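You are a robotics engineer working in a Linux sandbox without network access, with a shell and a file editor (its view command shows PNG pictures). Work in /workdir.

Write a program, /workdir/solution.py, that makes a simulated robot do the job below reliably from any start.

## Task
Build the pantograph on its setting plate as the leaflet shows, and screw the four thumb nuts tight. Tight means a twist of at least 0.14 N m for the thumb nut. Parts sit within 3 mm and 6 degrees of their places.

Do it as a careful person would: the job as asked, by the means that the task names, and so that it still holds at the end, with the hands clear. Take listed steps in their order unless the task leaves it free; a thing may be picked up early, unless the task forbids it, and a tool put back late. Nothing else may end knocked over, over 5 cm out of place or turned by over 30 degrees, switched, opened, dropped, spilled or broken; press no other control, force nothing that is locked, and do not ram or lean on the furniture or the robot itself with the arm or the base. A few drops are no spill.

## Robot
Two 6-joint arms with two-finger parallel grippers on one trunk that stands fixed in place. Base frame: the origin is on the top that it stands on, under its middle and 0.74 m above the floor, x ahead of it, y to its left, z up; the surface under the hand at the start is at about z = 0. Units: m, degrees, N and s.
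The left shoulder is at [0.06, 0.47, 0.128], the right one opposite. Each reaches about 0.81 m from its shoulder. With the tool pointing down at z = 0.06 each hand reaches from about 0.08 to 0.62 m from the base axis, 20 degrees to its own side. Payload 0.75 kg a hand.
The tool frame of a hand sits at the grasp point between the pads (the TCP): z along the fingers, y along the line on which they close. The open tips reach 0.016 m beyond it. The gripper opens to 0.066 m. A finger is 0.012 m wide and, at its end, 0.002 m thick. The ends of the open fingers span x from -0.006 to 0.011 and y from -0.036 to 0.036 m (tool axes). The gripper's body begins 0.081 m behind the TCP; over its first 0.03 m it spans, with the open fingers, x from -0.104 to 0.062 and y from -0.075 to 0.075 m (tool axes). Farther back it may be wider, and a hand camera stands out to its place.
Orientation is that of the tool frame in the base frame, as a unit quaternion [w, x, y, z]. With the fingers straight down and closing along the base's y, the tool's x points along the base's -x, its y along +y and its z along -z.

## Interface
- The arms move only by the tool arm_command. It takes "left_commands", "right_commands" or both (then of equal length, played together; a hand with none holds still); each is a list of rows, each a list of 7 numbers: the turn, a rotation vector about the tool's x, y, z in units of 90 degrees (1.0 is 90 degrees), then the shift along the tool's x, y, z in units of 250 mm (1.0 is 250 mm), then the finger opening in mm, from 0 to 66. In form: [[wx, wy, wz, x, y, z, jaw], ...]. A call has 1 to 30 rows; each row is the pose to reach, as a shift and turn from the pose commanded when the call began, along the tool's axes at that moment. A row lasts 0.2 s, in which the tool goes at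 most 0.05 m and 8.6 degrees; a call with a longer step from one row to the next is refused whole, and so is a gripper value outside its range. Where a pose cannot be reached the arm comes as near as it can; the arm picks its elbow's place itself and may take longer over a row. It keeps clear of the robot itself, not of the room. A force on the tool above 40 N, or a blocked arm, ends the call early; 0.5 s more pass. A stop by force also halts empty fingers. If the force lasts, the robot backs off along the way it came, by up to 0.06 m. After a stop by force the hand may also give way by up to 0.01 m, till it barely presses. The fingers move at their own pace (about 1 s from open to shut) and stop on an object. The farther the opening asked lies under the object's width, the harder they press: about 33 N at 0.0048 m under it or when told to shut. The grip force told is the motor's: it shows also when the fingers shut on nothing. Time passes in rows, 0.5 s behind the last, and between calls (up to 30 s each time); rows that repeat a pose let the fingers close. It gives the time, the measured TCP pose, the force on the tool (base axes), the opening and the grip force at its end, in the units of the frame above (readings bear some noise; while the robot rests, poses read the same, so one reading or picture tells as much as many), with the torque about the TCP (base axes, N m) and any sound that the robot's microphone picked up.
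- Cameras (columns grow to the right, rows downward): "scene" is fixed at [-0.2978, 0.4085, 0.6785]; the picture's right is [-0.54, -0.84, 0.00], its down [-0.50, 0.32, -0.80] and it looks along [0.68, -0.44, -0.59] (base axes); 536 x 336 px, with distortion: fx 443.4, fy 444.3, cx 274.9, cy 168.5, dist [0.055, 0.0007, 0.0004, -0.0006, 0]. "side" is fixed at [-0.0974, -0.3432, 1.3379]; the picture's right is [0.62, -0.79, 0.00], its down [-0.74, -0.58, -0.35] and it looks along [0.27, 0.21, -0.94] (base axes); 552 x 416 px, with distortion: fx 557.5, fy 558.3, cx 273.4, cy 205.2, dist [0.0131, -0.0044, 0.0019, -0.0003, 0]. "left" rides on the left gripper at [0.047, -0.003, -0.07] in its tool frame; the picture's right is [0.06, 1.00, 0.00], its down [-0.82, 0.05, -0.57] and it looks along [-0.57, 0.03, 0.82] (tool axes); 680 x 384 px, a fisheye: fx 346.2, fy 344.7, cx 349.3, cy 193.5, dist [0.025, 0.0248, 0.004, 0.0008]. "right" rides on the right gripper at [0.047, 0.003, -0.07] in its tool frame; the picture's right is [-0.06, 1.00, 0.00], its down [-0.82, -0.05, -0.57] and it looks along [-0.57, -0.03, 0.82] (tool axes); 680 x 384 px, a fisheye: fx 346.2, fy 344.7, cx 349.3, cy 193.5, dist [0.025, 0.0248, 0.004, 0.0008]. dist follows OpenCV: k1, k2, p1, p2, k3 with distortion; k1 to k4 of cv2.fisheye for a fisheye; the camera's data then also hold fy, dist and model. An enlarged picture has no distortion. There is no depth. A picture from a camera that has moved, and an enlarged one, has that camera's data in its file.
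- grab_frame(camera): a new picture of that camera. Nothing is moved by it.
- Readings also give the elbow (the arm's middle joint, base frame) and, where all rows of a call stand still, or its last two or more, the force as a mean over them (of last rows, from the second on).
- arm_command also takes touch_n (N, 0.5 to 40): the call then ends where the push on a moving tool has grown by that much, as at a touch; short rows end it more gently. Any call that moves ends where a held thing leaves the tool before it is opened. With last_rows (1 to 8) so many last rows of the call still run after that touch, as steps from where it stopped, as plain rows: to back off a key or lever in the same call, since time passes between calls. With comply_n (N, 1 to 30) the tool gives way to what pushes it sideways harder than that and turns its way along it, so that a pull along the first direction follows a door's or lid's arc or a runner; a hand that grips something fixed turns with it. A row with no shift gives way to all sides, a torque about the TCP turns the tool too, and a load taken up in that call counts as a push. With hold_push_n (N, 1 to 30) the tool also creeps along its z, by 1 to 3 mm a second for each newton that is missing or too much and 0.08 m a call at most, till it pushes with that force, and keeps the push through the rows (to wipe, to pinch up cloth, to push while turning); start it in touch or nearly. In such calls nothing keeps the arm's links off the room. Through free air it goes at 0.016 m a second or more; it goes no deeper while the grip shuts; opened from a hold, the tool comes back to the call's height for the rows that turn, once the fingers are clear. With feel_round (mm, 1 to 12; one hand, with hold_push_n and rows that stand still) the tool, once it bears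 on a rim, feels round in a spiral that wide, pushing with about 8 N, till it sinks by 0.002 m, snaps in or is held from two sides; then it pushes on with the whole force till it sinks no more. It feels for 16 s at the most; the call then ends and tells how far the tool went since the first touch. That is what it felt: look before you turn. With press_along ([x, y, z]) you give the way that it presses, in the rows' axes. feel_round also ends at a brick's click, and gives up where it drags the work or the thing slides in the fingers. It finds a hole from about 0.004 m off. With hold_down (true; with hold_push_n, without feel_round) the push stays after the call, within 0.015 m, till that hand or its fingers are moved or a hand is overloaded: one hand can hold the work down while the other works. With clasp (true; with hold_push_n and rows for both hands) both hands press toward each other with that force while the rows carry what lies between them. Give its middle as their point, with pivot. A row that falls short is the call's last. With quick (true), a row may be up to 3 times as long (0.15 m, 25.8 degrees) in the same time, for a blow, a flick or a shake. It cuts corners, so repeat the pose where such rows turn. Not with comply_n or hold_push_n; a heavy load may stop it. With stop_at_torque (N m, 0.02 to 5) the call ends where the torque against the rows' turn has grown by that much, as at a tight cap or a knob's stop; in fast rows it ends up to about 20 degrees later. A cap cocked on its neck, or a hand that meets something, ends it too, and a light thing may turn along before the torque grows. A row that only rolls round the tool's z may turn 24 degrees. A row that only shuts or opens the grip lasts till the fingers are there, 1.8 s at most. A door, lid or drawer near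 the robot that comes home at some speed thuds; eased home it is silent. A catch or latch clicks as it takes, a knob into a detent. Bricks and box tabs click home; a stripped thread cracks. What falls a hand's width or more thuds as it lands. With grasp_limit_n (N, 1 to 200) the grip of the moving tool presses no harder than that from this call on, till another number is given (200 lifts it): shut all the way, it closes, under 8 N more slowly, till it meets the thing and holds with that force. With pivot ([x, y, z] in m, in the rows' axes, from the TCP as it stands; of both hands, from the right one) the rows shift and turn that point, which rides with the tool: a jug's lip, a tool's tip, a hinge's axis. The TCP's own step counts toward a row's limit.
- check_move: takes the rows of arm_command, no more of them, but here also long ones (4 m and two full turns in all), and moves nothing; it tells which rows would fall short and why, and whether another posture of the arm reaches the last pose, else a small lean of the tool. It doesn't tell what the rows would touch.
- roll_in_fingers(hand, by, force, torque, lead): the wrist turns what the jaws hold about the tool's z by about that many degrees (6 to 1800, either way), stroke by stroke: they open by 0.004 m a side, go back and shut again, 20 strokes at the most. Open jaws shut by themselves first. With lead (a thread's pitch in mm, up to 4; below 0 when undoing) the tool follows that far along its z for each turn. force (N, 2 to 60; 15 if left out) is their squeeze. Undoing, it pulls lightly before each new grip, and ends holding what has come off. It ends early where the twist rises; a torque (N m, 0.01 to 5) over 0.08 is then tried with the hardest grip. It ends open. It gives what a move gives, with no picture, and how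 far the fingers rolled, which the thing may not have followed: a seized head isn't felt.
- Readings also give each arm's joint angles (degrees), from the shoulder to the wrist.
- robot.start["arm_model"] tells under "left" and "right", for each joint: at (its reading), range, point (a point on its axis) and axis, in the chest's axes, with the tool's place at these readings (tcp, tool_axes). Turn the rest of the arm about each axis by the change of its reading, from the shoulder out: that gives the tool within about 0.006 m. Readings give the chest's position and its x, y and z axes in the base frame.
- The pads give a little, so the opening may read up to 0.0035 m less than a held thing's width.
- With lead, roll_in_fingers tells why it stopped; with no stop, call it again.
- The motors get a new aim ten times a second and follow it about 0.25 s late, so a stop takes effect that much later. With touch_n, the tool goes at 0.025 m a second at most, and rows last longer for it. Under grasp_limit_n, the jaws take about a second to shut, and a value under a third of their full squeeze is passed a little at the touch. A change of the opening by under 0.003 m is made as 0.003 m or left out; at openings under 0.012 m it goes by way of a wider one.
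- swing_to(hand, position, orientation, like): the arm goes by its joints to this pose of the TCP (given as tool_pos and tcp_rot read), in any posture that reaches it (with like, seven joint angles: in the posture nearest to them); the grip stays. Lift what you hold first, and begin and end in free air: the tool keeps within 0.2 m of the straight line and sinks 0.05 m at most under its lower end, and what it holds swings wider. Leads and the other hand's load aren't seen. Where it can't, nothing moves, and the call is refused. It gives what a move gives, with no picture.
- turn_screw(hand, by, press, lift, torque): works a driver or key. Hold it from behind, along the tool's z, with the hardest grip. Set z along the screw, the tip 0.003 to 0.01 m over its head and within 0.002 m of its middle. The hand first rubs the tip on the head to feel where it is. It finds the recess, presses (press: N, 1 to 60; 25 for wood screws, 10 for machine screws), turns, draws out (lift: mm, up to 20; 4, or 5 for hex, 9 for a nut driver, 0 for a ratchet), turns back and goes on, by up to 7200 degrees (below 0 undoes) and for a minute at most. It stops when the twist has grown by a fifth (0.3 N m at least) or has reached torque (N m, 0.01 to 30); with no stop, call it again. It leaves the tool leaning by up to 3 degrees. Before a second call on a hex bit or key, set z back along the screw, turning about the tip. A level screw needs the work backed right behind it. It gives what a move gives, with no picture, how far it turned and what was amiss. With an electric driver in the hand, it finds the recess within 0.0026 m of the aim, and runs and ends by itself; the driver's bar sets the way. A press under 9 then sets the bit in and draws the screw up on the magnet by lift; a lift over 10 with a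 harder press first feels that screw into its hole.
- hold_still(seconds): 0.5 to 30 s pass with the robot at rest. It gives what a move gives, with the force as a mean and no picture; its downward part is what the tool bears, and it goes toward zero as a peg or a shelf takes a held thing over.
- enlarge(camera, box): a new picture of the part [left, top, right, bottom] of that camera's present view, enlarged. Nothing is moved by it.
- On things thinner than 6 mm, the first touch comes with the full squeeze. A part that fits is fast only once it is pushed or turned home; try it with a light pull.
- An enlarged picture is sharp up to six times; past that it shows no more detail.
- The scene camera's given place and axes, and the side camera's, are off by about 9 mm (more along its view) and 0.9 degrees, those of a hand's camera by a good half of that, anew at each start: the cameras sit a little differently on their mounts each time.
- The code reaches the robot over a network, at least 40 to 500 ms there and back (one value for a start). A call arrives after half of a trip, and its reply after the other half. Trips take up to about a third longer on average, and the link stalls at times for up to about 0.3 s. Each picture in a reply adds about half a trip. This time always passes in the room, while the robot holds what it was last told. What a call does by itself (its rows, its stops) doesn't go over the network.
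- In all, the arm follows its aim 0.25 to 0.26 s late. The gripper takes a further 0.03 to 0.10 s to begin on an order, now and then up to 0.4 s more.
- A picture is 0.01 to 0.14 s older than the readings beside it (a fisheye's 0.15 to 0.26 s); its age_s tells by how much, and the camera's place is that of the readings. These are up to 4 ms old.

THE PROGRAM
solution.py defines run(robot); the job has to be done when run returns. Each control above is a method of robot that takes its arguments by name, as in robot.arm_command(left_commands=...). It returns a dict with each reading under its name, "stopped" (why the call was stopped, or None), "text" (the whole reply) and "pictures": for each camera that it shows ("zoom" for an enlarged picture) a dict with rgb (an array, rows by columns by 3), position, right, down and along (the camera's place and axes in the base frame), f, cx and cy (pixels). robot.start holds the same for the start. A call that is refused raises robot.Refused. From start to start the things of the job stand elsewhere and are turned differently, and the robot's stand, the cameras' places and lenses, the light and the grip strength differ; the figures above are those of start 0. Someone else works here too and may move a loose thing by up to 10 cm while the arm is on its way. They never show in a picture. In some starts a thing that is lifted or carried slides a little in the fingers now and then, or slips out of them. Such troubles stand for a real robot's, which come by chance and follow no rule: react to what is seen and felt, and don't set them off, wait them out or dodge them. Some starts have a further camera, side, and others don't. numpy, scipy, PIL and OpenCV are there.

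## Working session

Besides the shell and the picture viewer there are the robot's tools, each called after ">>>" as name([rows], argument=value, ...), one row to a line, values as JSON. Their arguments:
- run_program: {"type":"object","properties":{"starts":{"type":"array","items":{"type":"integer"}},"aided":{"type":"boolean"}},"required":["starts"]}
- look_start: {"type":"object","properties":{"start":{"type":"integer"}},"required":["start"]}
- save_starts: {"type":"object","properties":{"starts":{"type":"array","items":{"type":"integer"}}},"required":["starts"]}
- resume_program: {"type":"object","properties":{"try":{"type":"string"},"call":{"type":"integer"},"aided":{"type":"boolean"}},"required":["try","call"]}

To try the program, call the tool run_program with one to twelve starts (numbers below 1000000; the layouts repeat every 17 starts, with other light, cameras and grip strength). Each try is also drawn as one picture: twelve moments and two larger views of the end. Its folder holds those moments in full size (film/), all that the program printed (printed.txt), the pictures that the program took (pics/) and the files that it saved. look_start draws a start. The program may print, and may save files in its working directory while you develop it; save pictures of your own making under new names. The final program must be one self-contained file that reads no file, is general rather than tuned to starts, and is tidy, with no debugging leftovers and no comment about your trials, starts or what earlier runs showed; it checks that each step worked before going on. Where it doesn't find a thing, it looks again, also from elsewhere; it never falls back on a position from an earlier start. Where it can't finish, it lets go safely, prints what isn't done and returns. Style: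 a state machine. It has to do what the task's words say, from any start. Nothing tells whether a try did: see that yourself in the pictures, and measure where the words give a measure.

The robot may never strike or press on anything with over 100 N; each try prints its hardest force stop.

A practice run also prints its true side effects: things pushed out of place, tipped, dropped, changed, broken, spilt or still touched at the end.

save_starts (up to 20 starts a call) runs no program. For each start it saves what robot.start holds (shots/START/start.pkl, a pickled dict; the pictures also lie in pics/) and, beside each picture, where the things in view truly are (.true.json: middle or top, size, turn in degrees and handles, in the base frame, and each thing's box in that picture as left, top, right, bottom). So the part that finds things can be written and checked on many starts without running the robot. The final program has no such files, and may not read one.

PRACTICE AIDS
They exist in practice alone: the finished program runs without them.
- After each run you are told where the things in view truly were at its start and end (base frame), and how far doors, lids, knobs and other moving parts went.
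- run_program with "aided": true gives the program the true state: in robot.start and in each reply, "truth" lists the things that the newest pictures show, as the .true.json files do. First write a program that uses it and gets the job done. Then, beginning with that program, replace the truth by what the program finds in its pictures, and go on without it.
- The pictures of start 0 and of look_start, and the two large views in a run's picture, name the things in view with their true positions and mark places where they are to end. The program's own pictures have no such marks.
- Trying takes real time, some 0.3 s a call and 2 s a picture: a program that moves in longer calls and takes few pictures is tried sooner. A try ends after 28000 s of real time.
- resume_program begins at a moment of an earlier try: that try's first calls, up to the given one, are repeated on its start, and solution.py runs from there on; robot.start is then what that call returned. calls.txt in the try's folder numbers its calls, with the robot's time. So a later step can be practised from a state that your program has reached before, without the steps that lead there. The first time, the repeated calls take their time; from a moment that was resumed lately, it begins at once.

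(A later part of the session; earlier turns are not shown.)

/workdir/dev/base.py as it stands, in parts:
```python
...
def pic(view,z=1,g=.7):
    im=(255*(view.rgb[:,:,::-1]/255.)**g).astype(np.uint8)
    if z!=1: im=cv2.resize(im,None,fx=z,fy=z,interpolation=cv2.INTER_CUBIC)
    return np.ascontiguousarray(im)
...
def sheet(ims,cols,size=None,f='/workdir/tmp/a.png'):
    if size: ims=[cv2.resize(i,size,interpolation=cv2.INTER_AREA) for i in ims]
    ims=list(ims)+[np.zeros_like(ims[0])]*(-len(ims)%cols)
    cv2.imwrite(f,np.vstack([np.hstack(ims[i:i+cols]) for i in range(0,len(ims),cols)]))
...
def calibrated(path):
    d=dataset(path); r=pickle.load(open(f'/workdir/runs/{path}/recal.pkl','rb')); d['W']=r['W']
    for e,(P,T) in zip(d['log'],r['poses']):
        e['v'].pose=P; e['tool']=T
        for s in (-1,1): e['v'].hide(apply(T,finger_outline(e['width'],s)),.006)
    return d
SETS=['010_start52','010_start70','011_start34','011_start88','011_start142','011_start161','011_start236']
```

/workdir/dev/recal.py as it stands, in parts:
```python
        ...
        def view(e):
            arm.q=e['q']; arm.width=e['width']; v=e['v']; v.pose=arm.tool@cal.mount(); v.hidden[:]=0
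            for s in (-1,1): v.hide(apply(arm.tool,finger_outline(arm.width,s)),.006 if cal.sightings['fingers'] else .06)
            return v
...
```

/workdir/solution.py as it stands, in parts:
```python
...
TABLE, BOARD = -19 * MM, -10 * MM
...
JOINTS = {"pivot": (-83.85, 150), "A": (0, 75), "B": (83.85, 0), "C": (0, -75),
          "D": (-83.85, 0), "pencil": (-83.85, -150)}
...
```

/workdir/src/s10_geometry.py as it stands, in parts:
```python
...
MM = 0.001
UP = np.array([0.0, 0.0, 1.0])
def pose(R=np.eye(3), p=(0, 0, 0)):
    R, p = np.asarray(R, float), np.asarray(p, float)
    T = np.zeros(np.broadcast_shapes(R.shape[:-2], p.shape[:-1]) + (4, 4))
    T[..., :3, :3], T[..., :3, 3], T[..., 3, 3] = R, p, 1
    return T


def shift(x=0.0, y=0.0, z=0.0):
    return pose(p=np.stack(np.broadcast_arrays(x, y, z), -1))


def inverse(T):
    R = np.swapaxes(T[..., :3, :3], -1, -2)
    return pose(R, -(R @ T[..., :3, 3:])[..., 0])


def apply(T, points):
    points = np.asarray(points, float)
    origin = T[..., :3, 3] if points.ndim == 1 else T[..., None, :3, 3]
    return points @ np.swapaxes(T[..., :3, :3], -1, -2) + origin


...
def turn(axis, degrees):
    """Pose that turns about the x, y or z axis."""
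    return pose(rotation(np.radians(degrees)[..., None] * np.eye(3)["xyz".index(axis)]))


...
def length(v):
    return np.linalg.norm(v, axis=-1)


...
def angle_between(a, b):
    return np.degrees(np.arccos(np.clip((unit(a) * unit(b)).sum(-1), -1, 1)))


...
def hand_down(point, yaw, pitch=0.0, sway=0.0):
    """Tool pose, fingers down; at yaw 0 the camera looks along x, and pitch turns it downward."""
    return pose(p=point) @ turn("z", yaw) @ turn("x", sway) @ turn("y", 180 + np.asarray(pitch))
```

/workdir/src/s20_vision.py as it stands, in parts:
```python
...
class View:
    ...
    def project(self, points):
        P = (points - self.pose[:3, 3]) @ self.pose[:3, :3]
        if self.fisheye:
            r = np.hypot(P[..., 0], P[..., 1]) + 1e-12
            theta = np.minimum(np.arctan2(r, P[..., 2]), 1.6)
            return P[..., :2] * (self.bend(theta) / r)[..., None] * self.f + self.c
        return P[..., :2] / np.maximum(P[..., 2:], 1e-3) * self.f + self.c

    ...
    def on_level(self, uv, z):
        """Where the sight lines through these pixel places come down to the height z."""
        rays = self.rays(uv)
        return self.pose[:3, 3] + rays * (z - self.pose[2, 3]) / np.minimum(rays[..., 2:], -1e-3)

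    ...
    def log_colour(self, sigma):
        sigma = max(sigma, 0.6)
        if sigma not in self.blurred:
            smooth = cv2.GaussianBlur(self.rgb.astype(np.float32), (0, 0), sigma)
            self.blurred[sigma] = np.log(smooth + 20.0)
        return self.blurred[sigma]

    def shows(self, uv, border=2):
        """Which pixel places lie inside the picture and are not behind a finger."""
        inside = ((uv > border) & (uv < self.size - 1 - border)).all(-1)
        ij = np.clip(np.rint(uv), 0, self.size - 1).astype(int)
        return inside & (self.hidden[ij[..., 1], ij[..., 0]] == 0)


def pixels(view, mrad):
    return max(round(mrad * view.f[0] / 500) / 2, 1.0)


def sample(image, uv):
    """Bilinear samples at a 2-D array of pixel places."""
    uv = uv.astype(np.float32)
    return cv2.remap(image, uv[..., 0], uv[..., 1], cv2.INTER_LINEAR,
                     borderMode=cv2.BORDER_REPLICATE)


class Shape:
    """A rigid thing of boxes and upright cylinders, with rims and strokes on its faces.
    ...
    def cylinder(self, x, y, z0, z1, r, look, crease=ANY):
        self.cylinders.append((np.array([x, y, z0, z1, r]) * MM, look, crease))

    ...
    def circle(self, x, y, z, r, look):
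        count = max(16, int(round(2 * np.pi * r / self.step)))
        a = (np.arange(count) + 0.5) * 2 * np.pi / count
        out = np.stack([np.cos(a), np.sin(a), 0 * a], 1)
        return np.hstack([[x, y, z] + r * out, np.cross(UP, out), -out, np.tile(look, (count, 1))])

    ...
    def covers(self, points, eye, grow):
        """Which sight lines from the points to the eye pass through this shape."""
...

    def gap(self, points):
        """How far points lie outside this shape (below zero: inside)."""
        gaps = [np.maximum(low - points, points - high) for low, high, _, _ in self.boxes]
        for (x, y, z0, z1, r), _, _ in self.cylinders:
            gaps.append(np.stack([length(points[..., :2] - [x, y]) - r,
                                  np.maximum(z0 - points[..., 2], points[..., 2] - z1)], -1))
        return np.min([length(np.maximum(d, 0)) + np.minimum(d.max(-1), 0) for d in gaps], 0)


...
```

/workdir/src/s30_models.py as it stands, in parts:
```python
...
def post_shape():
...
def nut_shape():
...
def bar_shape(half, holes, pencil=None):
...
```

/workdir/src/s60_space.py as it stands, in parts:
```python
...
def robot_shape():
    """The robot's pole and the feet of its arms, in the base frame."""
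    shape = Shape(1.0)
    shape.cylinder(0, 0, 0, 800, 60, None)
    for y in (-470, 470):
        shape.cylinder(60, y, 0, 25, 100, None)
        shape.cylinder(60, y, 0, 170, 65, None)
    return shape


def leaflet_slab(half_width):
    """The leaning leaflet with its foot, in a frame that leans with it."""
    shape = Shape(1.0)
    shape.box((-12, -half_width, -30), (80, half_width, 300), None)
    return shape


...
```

View /workdir/tmp/a.png

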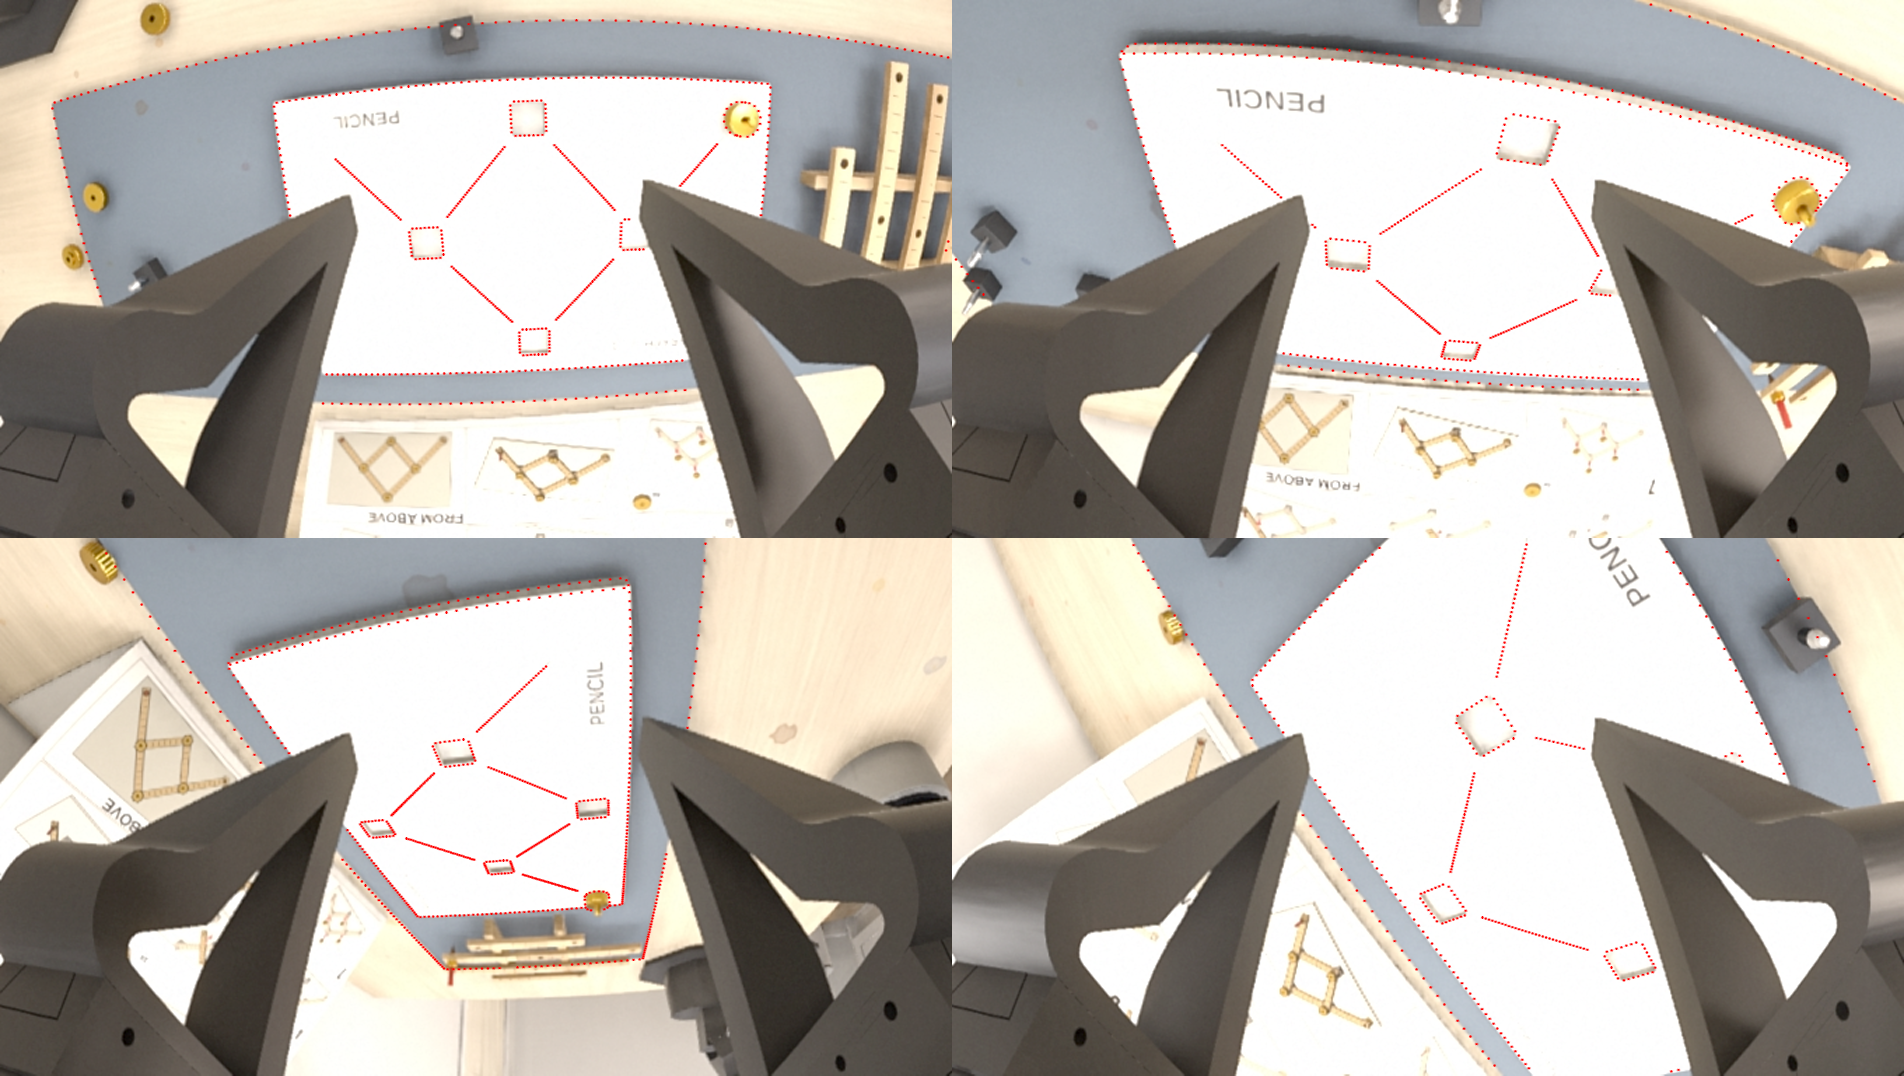

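```bash
cd /workdir && cat > src/s38_kinds.py <<'EOF'
def grasp_pose(x, z, yaw, pitch, along=1.5):
    """Tool pose in a part's frame that brings the ends of the pads to the place (x, 0, z)."""
    return hand_down((x * MM, 0, z * MM), yaw, pitch) @ shift(-along * MM, 0, -11 * MM)


class Kind:
    """A sort of part: its shape, the turns that leave it alike, how it rests and how it is held."""

    def __init__(self, name, shape, middle, width, likes, rests, grips):
        self.name, self.shape = name, shape
        self.middle, self.width = np.array([0, 0, middle * MM]), width * MM
        self.likes, self.rests = turn("z", np.array(likes, float)), rests
        self.grasps = np.array([grasp for grasp, _ in grips])
        self.grasp_costs = np.array([cost for _, cost in grips])
        self.points = shape.hull()
        self.radius = length(self.points - self.middle).max()
        self.is_bar = self.radius > 0.05
EOF
python3 - <<'EOF'
p='/workdir/src/s20_vision.py'; s=open(p).read()
s=s.replace('''    def gap(self, points):''','''    def hull(self):
        """Points along the edges of the boxes and round the rims of the cylinders."""
        points = []
        for low, high, _, _ in self.boxes:
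            for x in np.linspace(low[0], high[0], int((high - low)[0] / 0.02) + 2):
                points += [(x, y, z) for y in (low[1], high[1]) for z in (low[2], high[2])]
        for (x, y, z0, z1, r), _, _ in self.cylinders:
            around = np.radians(np.arange(0, 360, 30 if r > 0.01 else 90))
            points += [(x + r * np.cos(a), y + r * np.sin(a), z) for a in around for z in (z0, z1)]
        return np.array(points)

    def gap(self, points):''')
open(p,'w').write(s)
EOF
cat >> src/s38_kinds.py <<'EOF'


LEANS = (0, 5, -5, 10, -10, 20, -20, 30, -30, 40, -40, 50, -50, 60, -60, 75, -75, 90, -90)
POST = Kind("post", post_shape(), 10, 22, (0, 90, 180, 270),
            [np.eye(4), shift(-0.01, 0, 0.011) @ turn("y", 90)],
            [(grasp_pose(0, 13, 0, lean), abs(lean) / 60) for lean in LEANS])
NUT = Kind("nut", nut_shape(), 6.7, 24, np.arange(0, 360, 15),
           [np.eye(4), shift(-0.007, 0, 0.0122) @ turn("y", 90)],
           [(grasp_pose(0, 7.2, 0, lean, 0), abs(lean) / 60) for lean in LEANS + (130, -130, 140, -140, 180)])


def bar_kind(name, half, holes, pencil, places, rest):
    grips = [(grasp_pose(x, 4.5, yaw, lean), abs(lean) / 30 + cost + 0.3 * (x * np.cos(np.radians(yaw)) > 0))
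             for x, cost in places for yaw in (0, 180) for lean in (0, 5, -5, 10, -10, 18, -18, 26, -26)]
    kind = Kind(name, bar_shape(half, holes, pencil), 3.5, 18, (0,) if pencil else (0, 180), [rest], grips)
    kind.holes = holes
    return kind


LONG_BAR = bar_kind("long bar", 123.3, (-112.5, 0, 112.5), None, [(26, 0)], np.eye(4))
SHORT_BAR = bar_kind("short bar", 67.1, (-56.25, 56.25), None, [(0, 0), (22, 0.5)], np.eye(4))
PENCIL_BAR = bar_kind("pencil bar", 123.3, (-112.5, 0), 112.5, [(26, 0), (-26, 0.6), (58, 0.8)],
                      shift(z=8.1 * MM) @ turn("y", -3.76))
BARS = (LONG_BAR, SHORT_BAR, PENCIL_BAR)
EOF
cat > src/s50_finding.py <<'EOF'
# ---------------------------------------------------------------- finding loose parts

def ground(points):
    """Height of the plate, board or table under these places."""
    x, y = np.abs(points[..., 0]), np.abs(points[..., 1])
    return np.where((x < 0.11) & (y < 0.175), 0, np.where((x < 0.15) & (y < 0.41), BOARD, TABLE))


def disc(diameter):
    return cv2.getStructuringElement(cv2.MORPH_ELLIPSE, (diameter, diameter))


def notice(view, kind, known):
    """Places of blobs of a post's or nut's colour and size that no known (shape, pose) explains."""
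    cell, eye = 1.5 * MM, view.pose[:3, 3]
    x, y = np.meshgrid(np.arange(-0.45, 0.36, cell), np.arange(-0.63, 0.63, cell), indexing="ij")
    points = np.stack([x, y, x], -1)
    points[..., 2] = ground(points)
    uv = view.project(points)
    seen = view.shows(uv) & (angle_between(eye - points, UP) < 58)
    colour = sample(view.log_colour(pixels(view, 2)), uv)
    for level in (0, BOARD, TABLE):
        region = seen & (points[..., 2] == level)
        if region.any():
            colour[region] -= np.percentile(colour[region], 60, axis=0)
    yellow = colour[..., :2].mean(-1) - colour[..., 2] + np.where(points[..., 2] == BOARD, -0.3, 0)
    if kind is NUT:
        mask = yellow > 0.2
    else:
        mask = (colour[..., 2] < np.where(points[..., 2] == BOARD, -0.22, -0.6)) & (yellow < 0.2)
    mask = cv2.morphologyEx((mask & seen).astype(np.uint8), cv2.MORPH_CLOSE, disc(5))
    cells = np.nonzero(mask)
    for shape, T in known:
        back = inverse(T)
        mask[cells] &= ~shape.covers(apply(back, points[cells]), apply(back, eye), 1.5 * MM)
    depth = cv2.distanceTransform(mask, cv2.DIST_L2, 5) * cell
    places = []
    while depth.max() > 5 * MM:
        peak = np.unravel_index(depth.argmax(), depth.shape)
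        away = np.hypot(x - x[peak], y - y[peak])
        if depth[peak] < 22 * MM:
            ray = uv[(away < 16 * MM) & (depth > 0.6 * depth[peak])].mean(0)
            places.append(view.on_level(ray, points[peak][2] + kind.middle[2]))
        depth[away < max(22 * MM, 2 * depth[peak])] = 0
    return places
EOF
cd dev && cat > a11.py <<'EOF'
from base import *
ims=[]
for n in sys.argv[1:]:
    d=calibrated(n); W=d['W']; lf=apply(W,[t for t in d['things'] if 'leaf' in t['name']][0]['centre'])
    piv=Shape(1.); piv.cylinder(*JOINTS['pivot'],0,21,13,None)
    known=[(piv,np.eye(4)),(robot_shape(),W),(leaflet_slab(215),shift(lf[0]-.08,lf[1],TABLE)@turn('y',27))]
    for e in d['log']:
        if e['tag']!='survey': continue
        v=e['v']; im=pic(v); t0=time.time()
        for k,c in ((POST,(0,0,255)),(NUT,(0,255,0))):
            for p in notice(v,k,known): cv2.circle(im,tuple(np.rint(v.project(p)).astype(int).tolist()),17,c,1,cv2.LINE_AA)
        ims.append(im)
print(time.time()-t0)
sheet(ims,4,(510,288))
EOF
python3 recal.py 010_start70 011_start142 011_start161 >/dev/null; python3 a11.py 010_start52 010_start70 011_start34 011_start88 011_start142 011_start161 011_start236
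```

```text
0.23076319694519043
```

View /workdir/tmp/a.png

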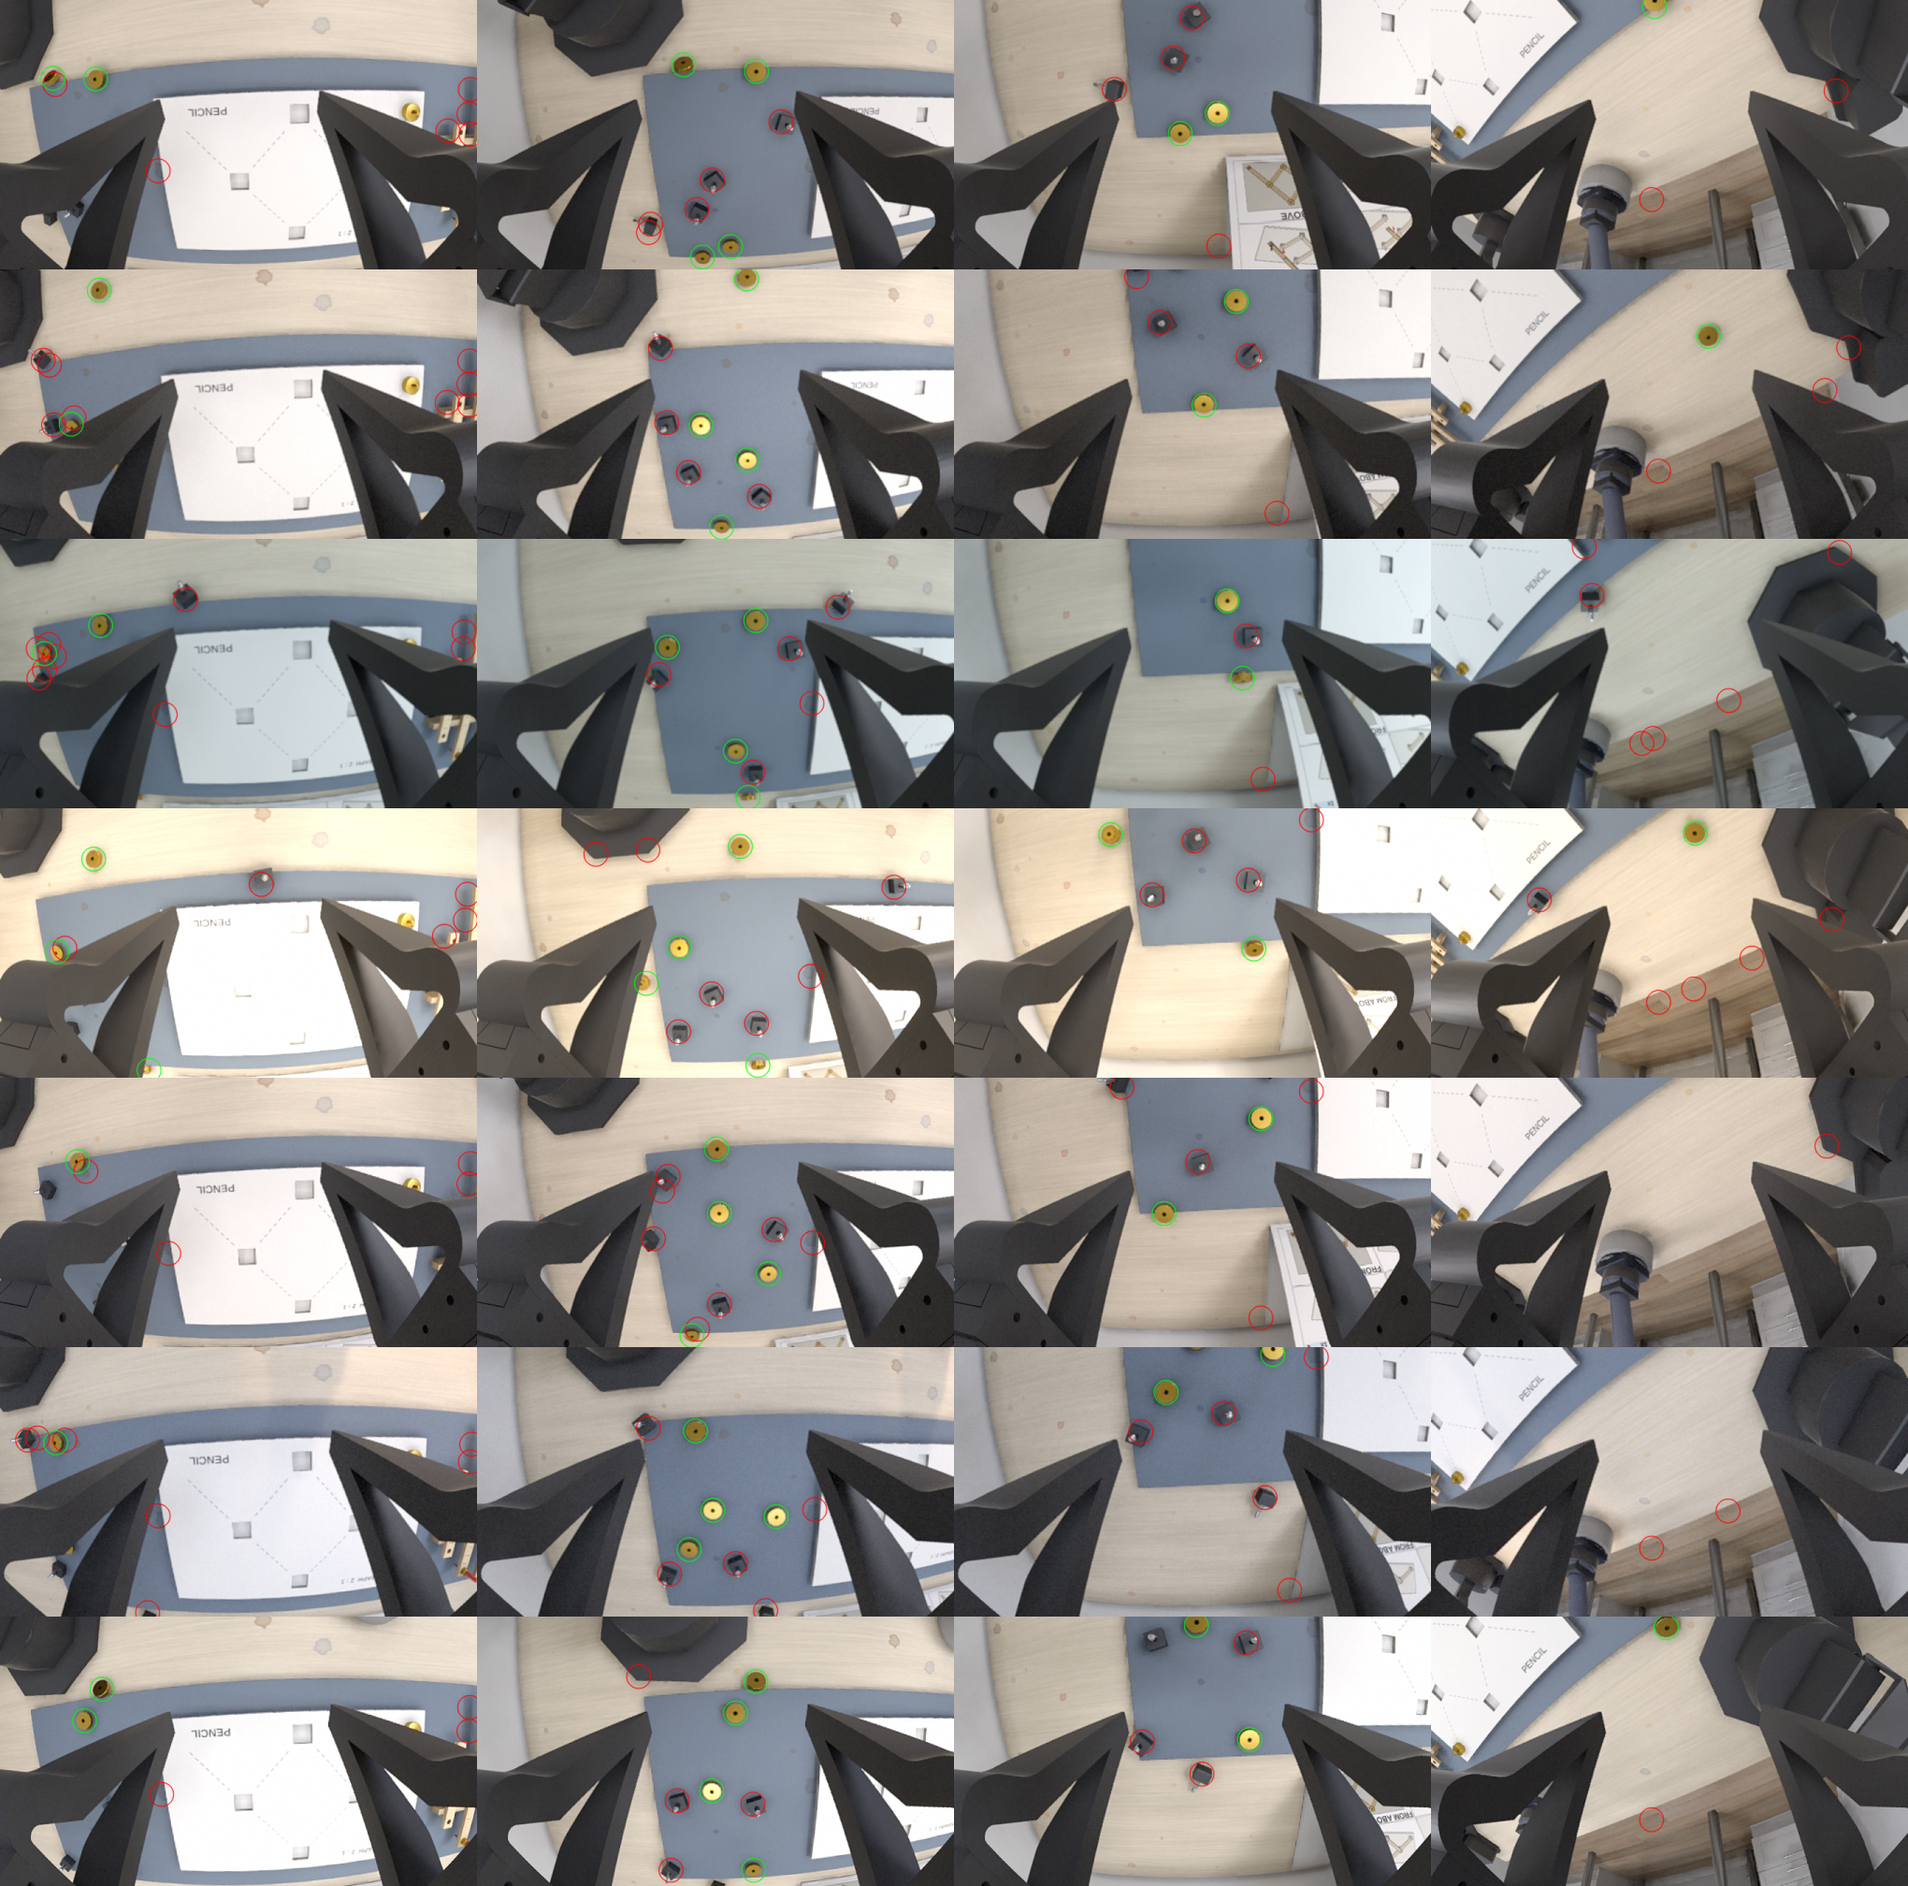

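```bash
cd /workdir/dev && cat > a12.py <<'EOF'
from base import *
for n in SETS:
    d=calibrated(n); out=[]
    for e in d['log']:
        if e['arm']!='right': continue
        v=e['v']; P=np.stack(np.meshgrid(np.arange(-.14,.14,.004),np.arange(-.4,.2,.004),[BOARD]),-1).reshape(-1,3); P=P[ground(P*[.93,.95,1])==BOARD]
        uv=v.project(P); k=v.shows(uv)
        if k.sum()>30: ij=np.rint(uv[k]).astype(int); out.append((e['tag'][:4],np.median(v.rgb[ij[:,1],ij[:,0]],0)))
    c=np.array([o[1] for o in out]); print(n,np.median(c,0),'B range',np.percentile(c[:,2],[0,10,90,100]),'R/B',np.percentile(c[:,0]/c[:,2],[0,10,90,100]))
    print('   ',[(o[0][0],int(o[1][2])) for o in out][:26])
EOF
python3 a12.py
```

```text
010_start52 [ 78.5  88.  102.5] B range [ 67.    79.5  116.25 129.  ] R/B [0.73 0.76 0.79 0.82]
    [('c', 111), ('c', 113), ('c', 114), ('c', 117), ('c', 103), ('c', 111), ('c', 102), ('c', 101), ('c', 102), ('s', 112), ('s', 107), ('s', 107), ('s', 122), ('w', 116), ('p', 86), ('p', 95), ('w', 129), ('p', 89), ('w', 110), ('p', 92), ('p', 111), ('w', 108), ('p', 80), ('p', 100), ('w', 112), ('p', 90)]
010_start70 [ 83.  93. 109.] B range [ 72.   86.  122.8 130. ] R/B [0.75 0.76 0.78 0.79]
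    [('c', 114), ('c', 111), ('c', 120), ('c', 129), ('c', 123), ('c', 115), ('c', 109), ('c', 108), ('c', 107), ('s', 114), ('s', 130), ('s', 106), ('s', 111), ('w', 127), ('p', 86), ('p', 89), ('w', 122), ('p', 92), ('p', 101), ('w', 115), ('p', 83), ('p', 110), ('p', 89), ('w', 119), ('w', 120), ('p', 88)]
011_start34 [62. 77. 94.] B range [ 68.   73.4 109.4 117. ] R/B [0.6  0.64 0.66 0.69]
    [('c', 105), ('c', 105), ('c', 117), ('c', 108), ('c', 114), ('c', 109), ('c', 99), ('c', 100), ('c', 91), ('s', 94), ('s', 101), ('s', 104), ('s', 110), ('w', 101), ('p', 83), ('p', 86), ('w', 96), ('p', 81), ('p', 84), ('w', 100), ('p', 69), ('p', 86), ('w', 104), ('p', 94), ('p', 91), ('w', 110)]
011_start88 [123. 133. 143.] B range [ 94.  108.2 160.  173. ] R/B [0.85 0.86 0.88 0.89]
    [('c', 148), ('c', 160), ('c', 149), ('c', 163), ('c', 149), ('c', 155), ('c', 143), ('c', 147), ('c', 143), ('s', 154), ('s', 157), ('s', 139), ('s', 128), ('w', 158), ('p', 110), ('p', 105), ('w', 173), ('p', 111), ('p', 108), ('w', 115), ('p', 108), ('p', 133), ('w', 149), ('p', 136), ('p', 112), ('w', 160)]
011_start142 [ 80.  90. 104.] B range [ 75.5  84.6 121.  128. ] R/B [0.74 0.76 0.79 0.8 ]
    [('c', 114), ('c', 109), ('c', 120), ('c', 115), ('c', 125), ('c', 128), ('c', 98), ('c', 104), ('c', 106), ('s', 116), ('s', 121), ('s', 111), ('s', 121), ('w', 116), ('p', 95), ('p', 97), ('w', 108), ('p', 85), ('p', 88), ('w', 120), ('p', 93), ('p', 92), ('w', 106), ('p', 88), ('p', 92), ('w', 114)]
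011_start161 [ 74.  87. 108.] B range [ 77.   81.  124.2 127. ] R/B [0.67 0.68 0.71 0.76]
    [('c', 108), ('c', 108), ('c', 125), ('c', 123), ('c', 115), ('c', 126), ('c', 104), ('c', 105), ('c', 105), ('s', 115), ('s', 114), ('s', 108), ('s', 126), ('w', 108), ('w', 108), ('p', 92), ('p', 88), ('w', 121), ('p', 83), ('p', 81), ('w', 115), ('p', 87), ('p', 85), ('w', 127), ('p', 79), ('p', 85)]
011_start236 [ 87.  99. 117.] B range [ 80.   86.8 128.  135. ] R/B [0.72 0.73 0.76 0.77]
    [('c', 122), ('c', 120), ('c', 135), ('c', 128), ('c', 124), ('c', 130), ('c', 117), ('c', 120), ('c', 123), ('s', 128), ('s', 128), ('s', 118), ('s', 124), ('w', 132), ('w', 125), ('p', 93), ('p', 82), ('w', 117), ('p', 97), ('p', 104), ('w', 111), ('p', 80), ('p', 86), ('w', 128), ('p', 100), ('p', 91)]
```

```bash
cd /workdir && python3 - <<'EOF'
p='/workdir/src/s50_finding.py'; s=open(p).read()
a=s.index("def notice")
s=s[:a]+'''def ground_map(view, cell):
    """A grid of places on the ground, their pixel places, and which of them the picture shows."""
    x, y = np.meshgrid(np.arange(-0.39, 0.33, cell), np.arange(-0.63, 0.63, cell), indexing="ij")
    points = np.stack([x, y, x], -1)
    points[..., 2] = ground(points)
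    uv = view.project(points)
    return points, uv, view.shows(uv) & (angle_between(view.pose[:3, 3] - points, UP) < 52)


def board_tint(view):
    """Log red over blue of the board, against which this camera's colours are judged."""
    points, uv, seen = ground_map(view, 6 * MM)
    colour = sample(view.log_colour(1), uv)[seen & (points[..., 2] == BOARD)]
    return np.median(colour[:, 0] - colour[:, 2])


def notice(view, kind, tint, known):
    """Places of blobs of a post's or nut's colour and size that no known (shape, pose) explains."""
    cell = 1.5 * MM
    points, uv, seen = ground_map(view, cell)
    colour = sample(view.log_colour(pixels(view, 2)), uv)
    warmth, light = colour[..., 0] - colour[..., 2] - tint, colour[..., 2].copy()
    for level, share in ((0, 0.5), (BOARD, 0.93), (TABLE, 0.55)):
        region = seen & (points[..., 2] == level)
        if region.any():
            light[region] -= np.percentile(light[region], 65) + np.log(share)
    if kind is NUT:
        mask = warmth > 0.62
    else:
        mask = (light < 0) & (warmth > 0.09) & (warmth < 0.36)
    mask = cv2.morphologyEx((mask & seen).astype(np.uint8), cv2.MORPH_OPEN, disc(2))
    mask = fill_holes(cv2.morphologyEx(mask, cv2.MORPH_CLOSE, disc(5)))
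    cells = np.nonzero(mask)
    for shape, T in known:
        back = inverse(T)
        mask[cells] &= ~shape.covers(apply(back, points[cells]), apply(back, view.pose[:3, 3]), 1.5 * MM)
    depth = cv2.distanceTransform(mask, cv2.DIST_L2, 5) * cell
    places = []
    while depth.max() > 5 * MM:
        peak = np.unravel_index(depth.argmax(), depth.shape)
        away = length(points[..., :2] - points[peak][:2])
        if depth[peak] < 20 * MM:
            ray = uv[(away < 16 * MM) & (depth > 0.6 * depth[peak])].mean(0)
            places.append(view.on_level(ray, points[peak][2] + kind.middle[2]))
        depth[away < max(24 * MM, 2 * depth[peak])] = 0
    return places


def fill_holes(mask):
    outlines, _ = cv2.findContours(mask, cv2.RETR_EXTERNAL, cv2.CHAIN_APPROX_SIMPLE)
    return cv2.drawContours(mask, outlines, -1, 1, cv2.FILLED)
'''
open(p,'w').write(s)
p='/workdir/src/s60_space.py'; s=open(p).read()
s=s.replace("0, 25, 100, None","0, 25, 112, None")
open(p,'w').write(s)
EOF
cd dev && cat > a11.py <<'EOF'
from base import *
ims=[]; key=sys.argv[1]
for n in sys.argv[2:] or SETS:
    d=calibrated(n); W=d['W']; lf=apply(W,[t for t in d['things'] if 'leaf' in t['name']][0]['centre'])
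    piv=Shape(1.); piv.cylinder(*JOINTS['pivot'],0,21,13,None)
    known=[(piv,np.eye(4)),(robot_shape(),W),(leaflet_slab(215),shift(lf[0]-.08,lf[1],TABLE)@turn('y',27))]
    tint=board_tint([e for e in d['log'] if e['arm']=='right'][0]['v'])
    for e in d['log']:
        if not e['tag'].startswith(key): continue
        v=e['v']; im=pic(v); t0=time.time()
        for k,c in ((POST,(0,0,255)),(NUT,(0,255,0))):
            for p in notice(v,k,tint,known): cv2.circle(im,tuple(np.rint(v.project(p)).astype(int).tolist()),17 if key!='part' else 30,c,1 if key!='part' else 8,cv2.LINE_AA)
        ims.append(im); v.blurred={}
print(time.time()-t0)
sheet(ims,4,(425,240)) if key!='part' else sheet(ims,16,(120,120))
EOF
python3 a11.py survey; cp ../tmp/a.png ../tmp/b.png; python3 a11.py part
```

```text
0.17749476432800293
0.15449070930480957
```

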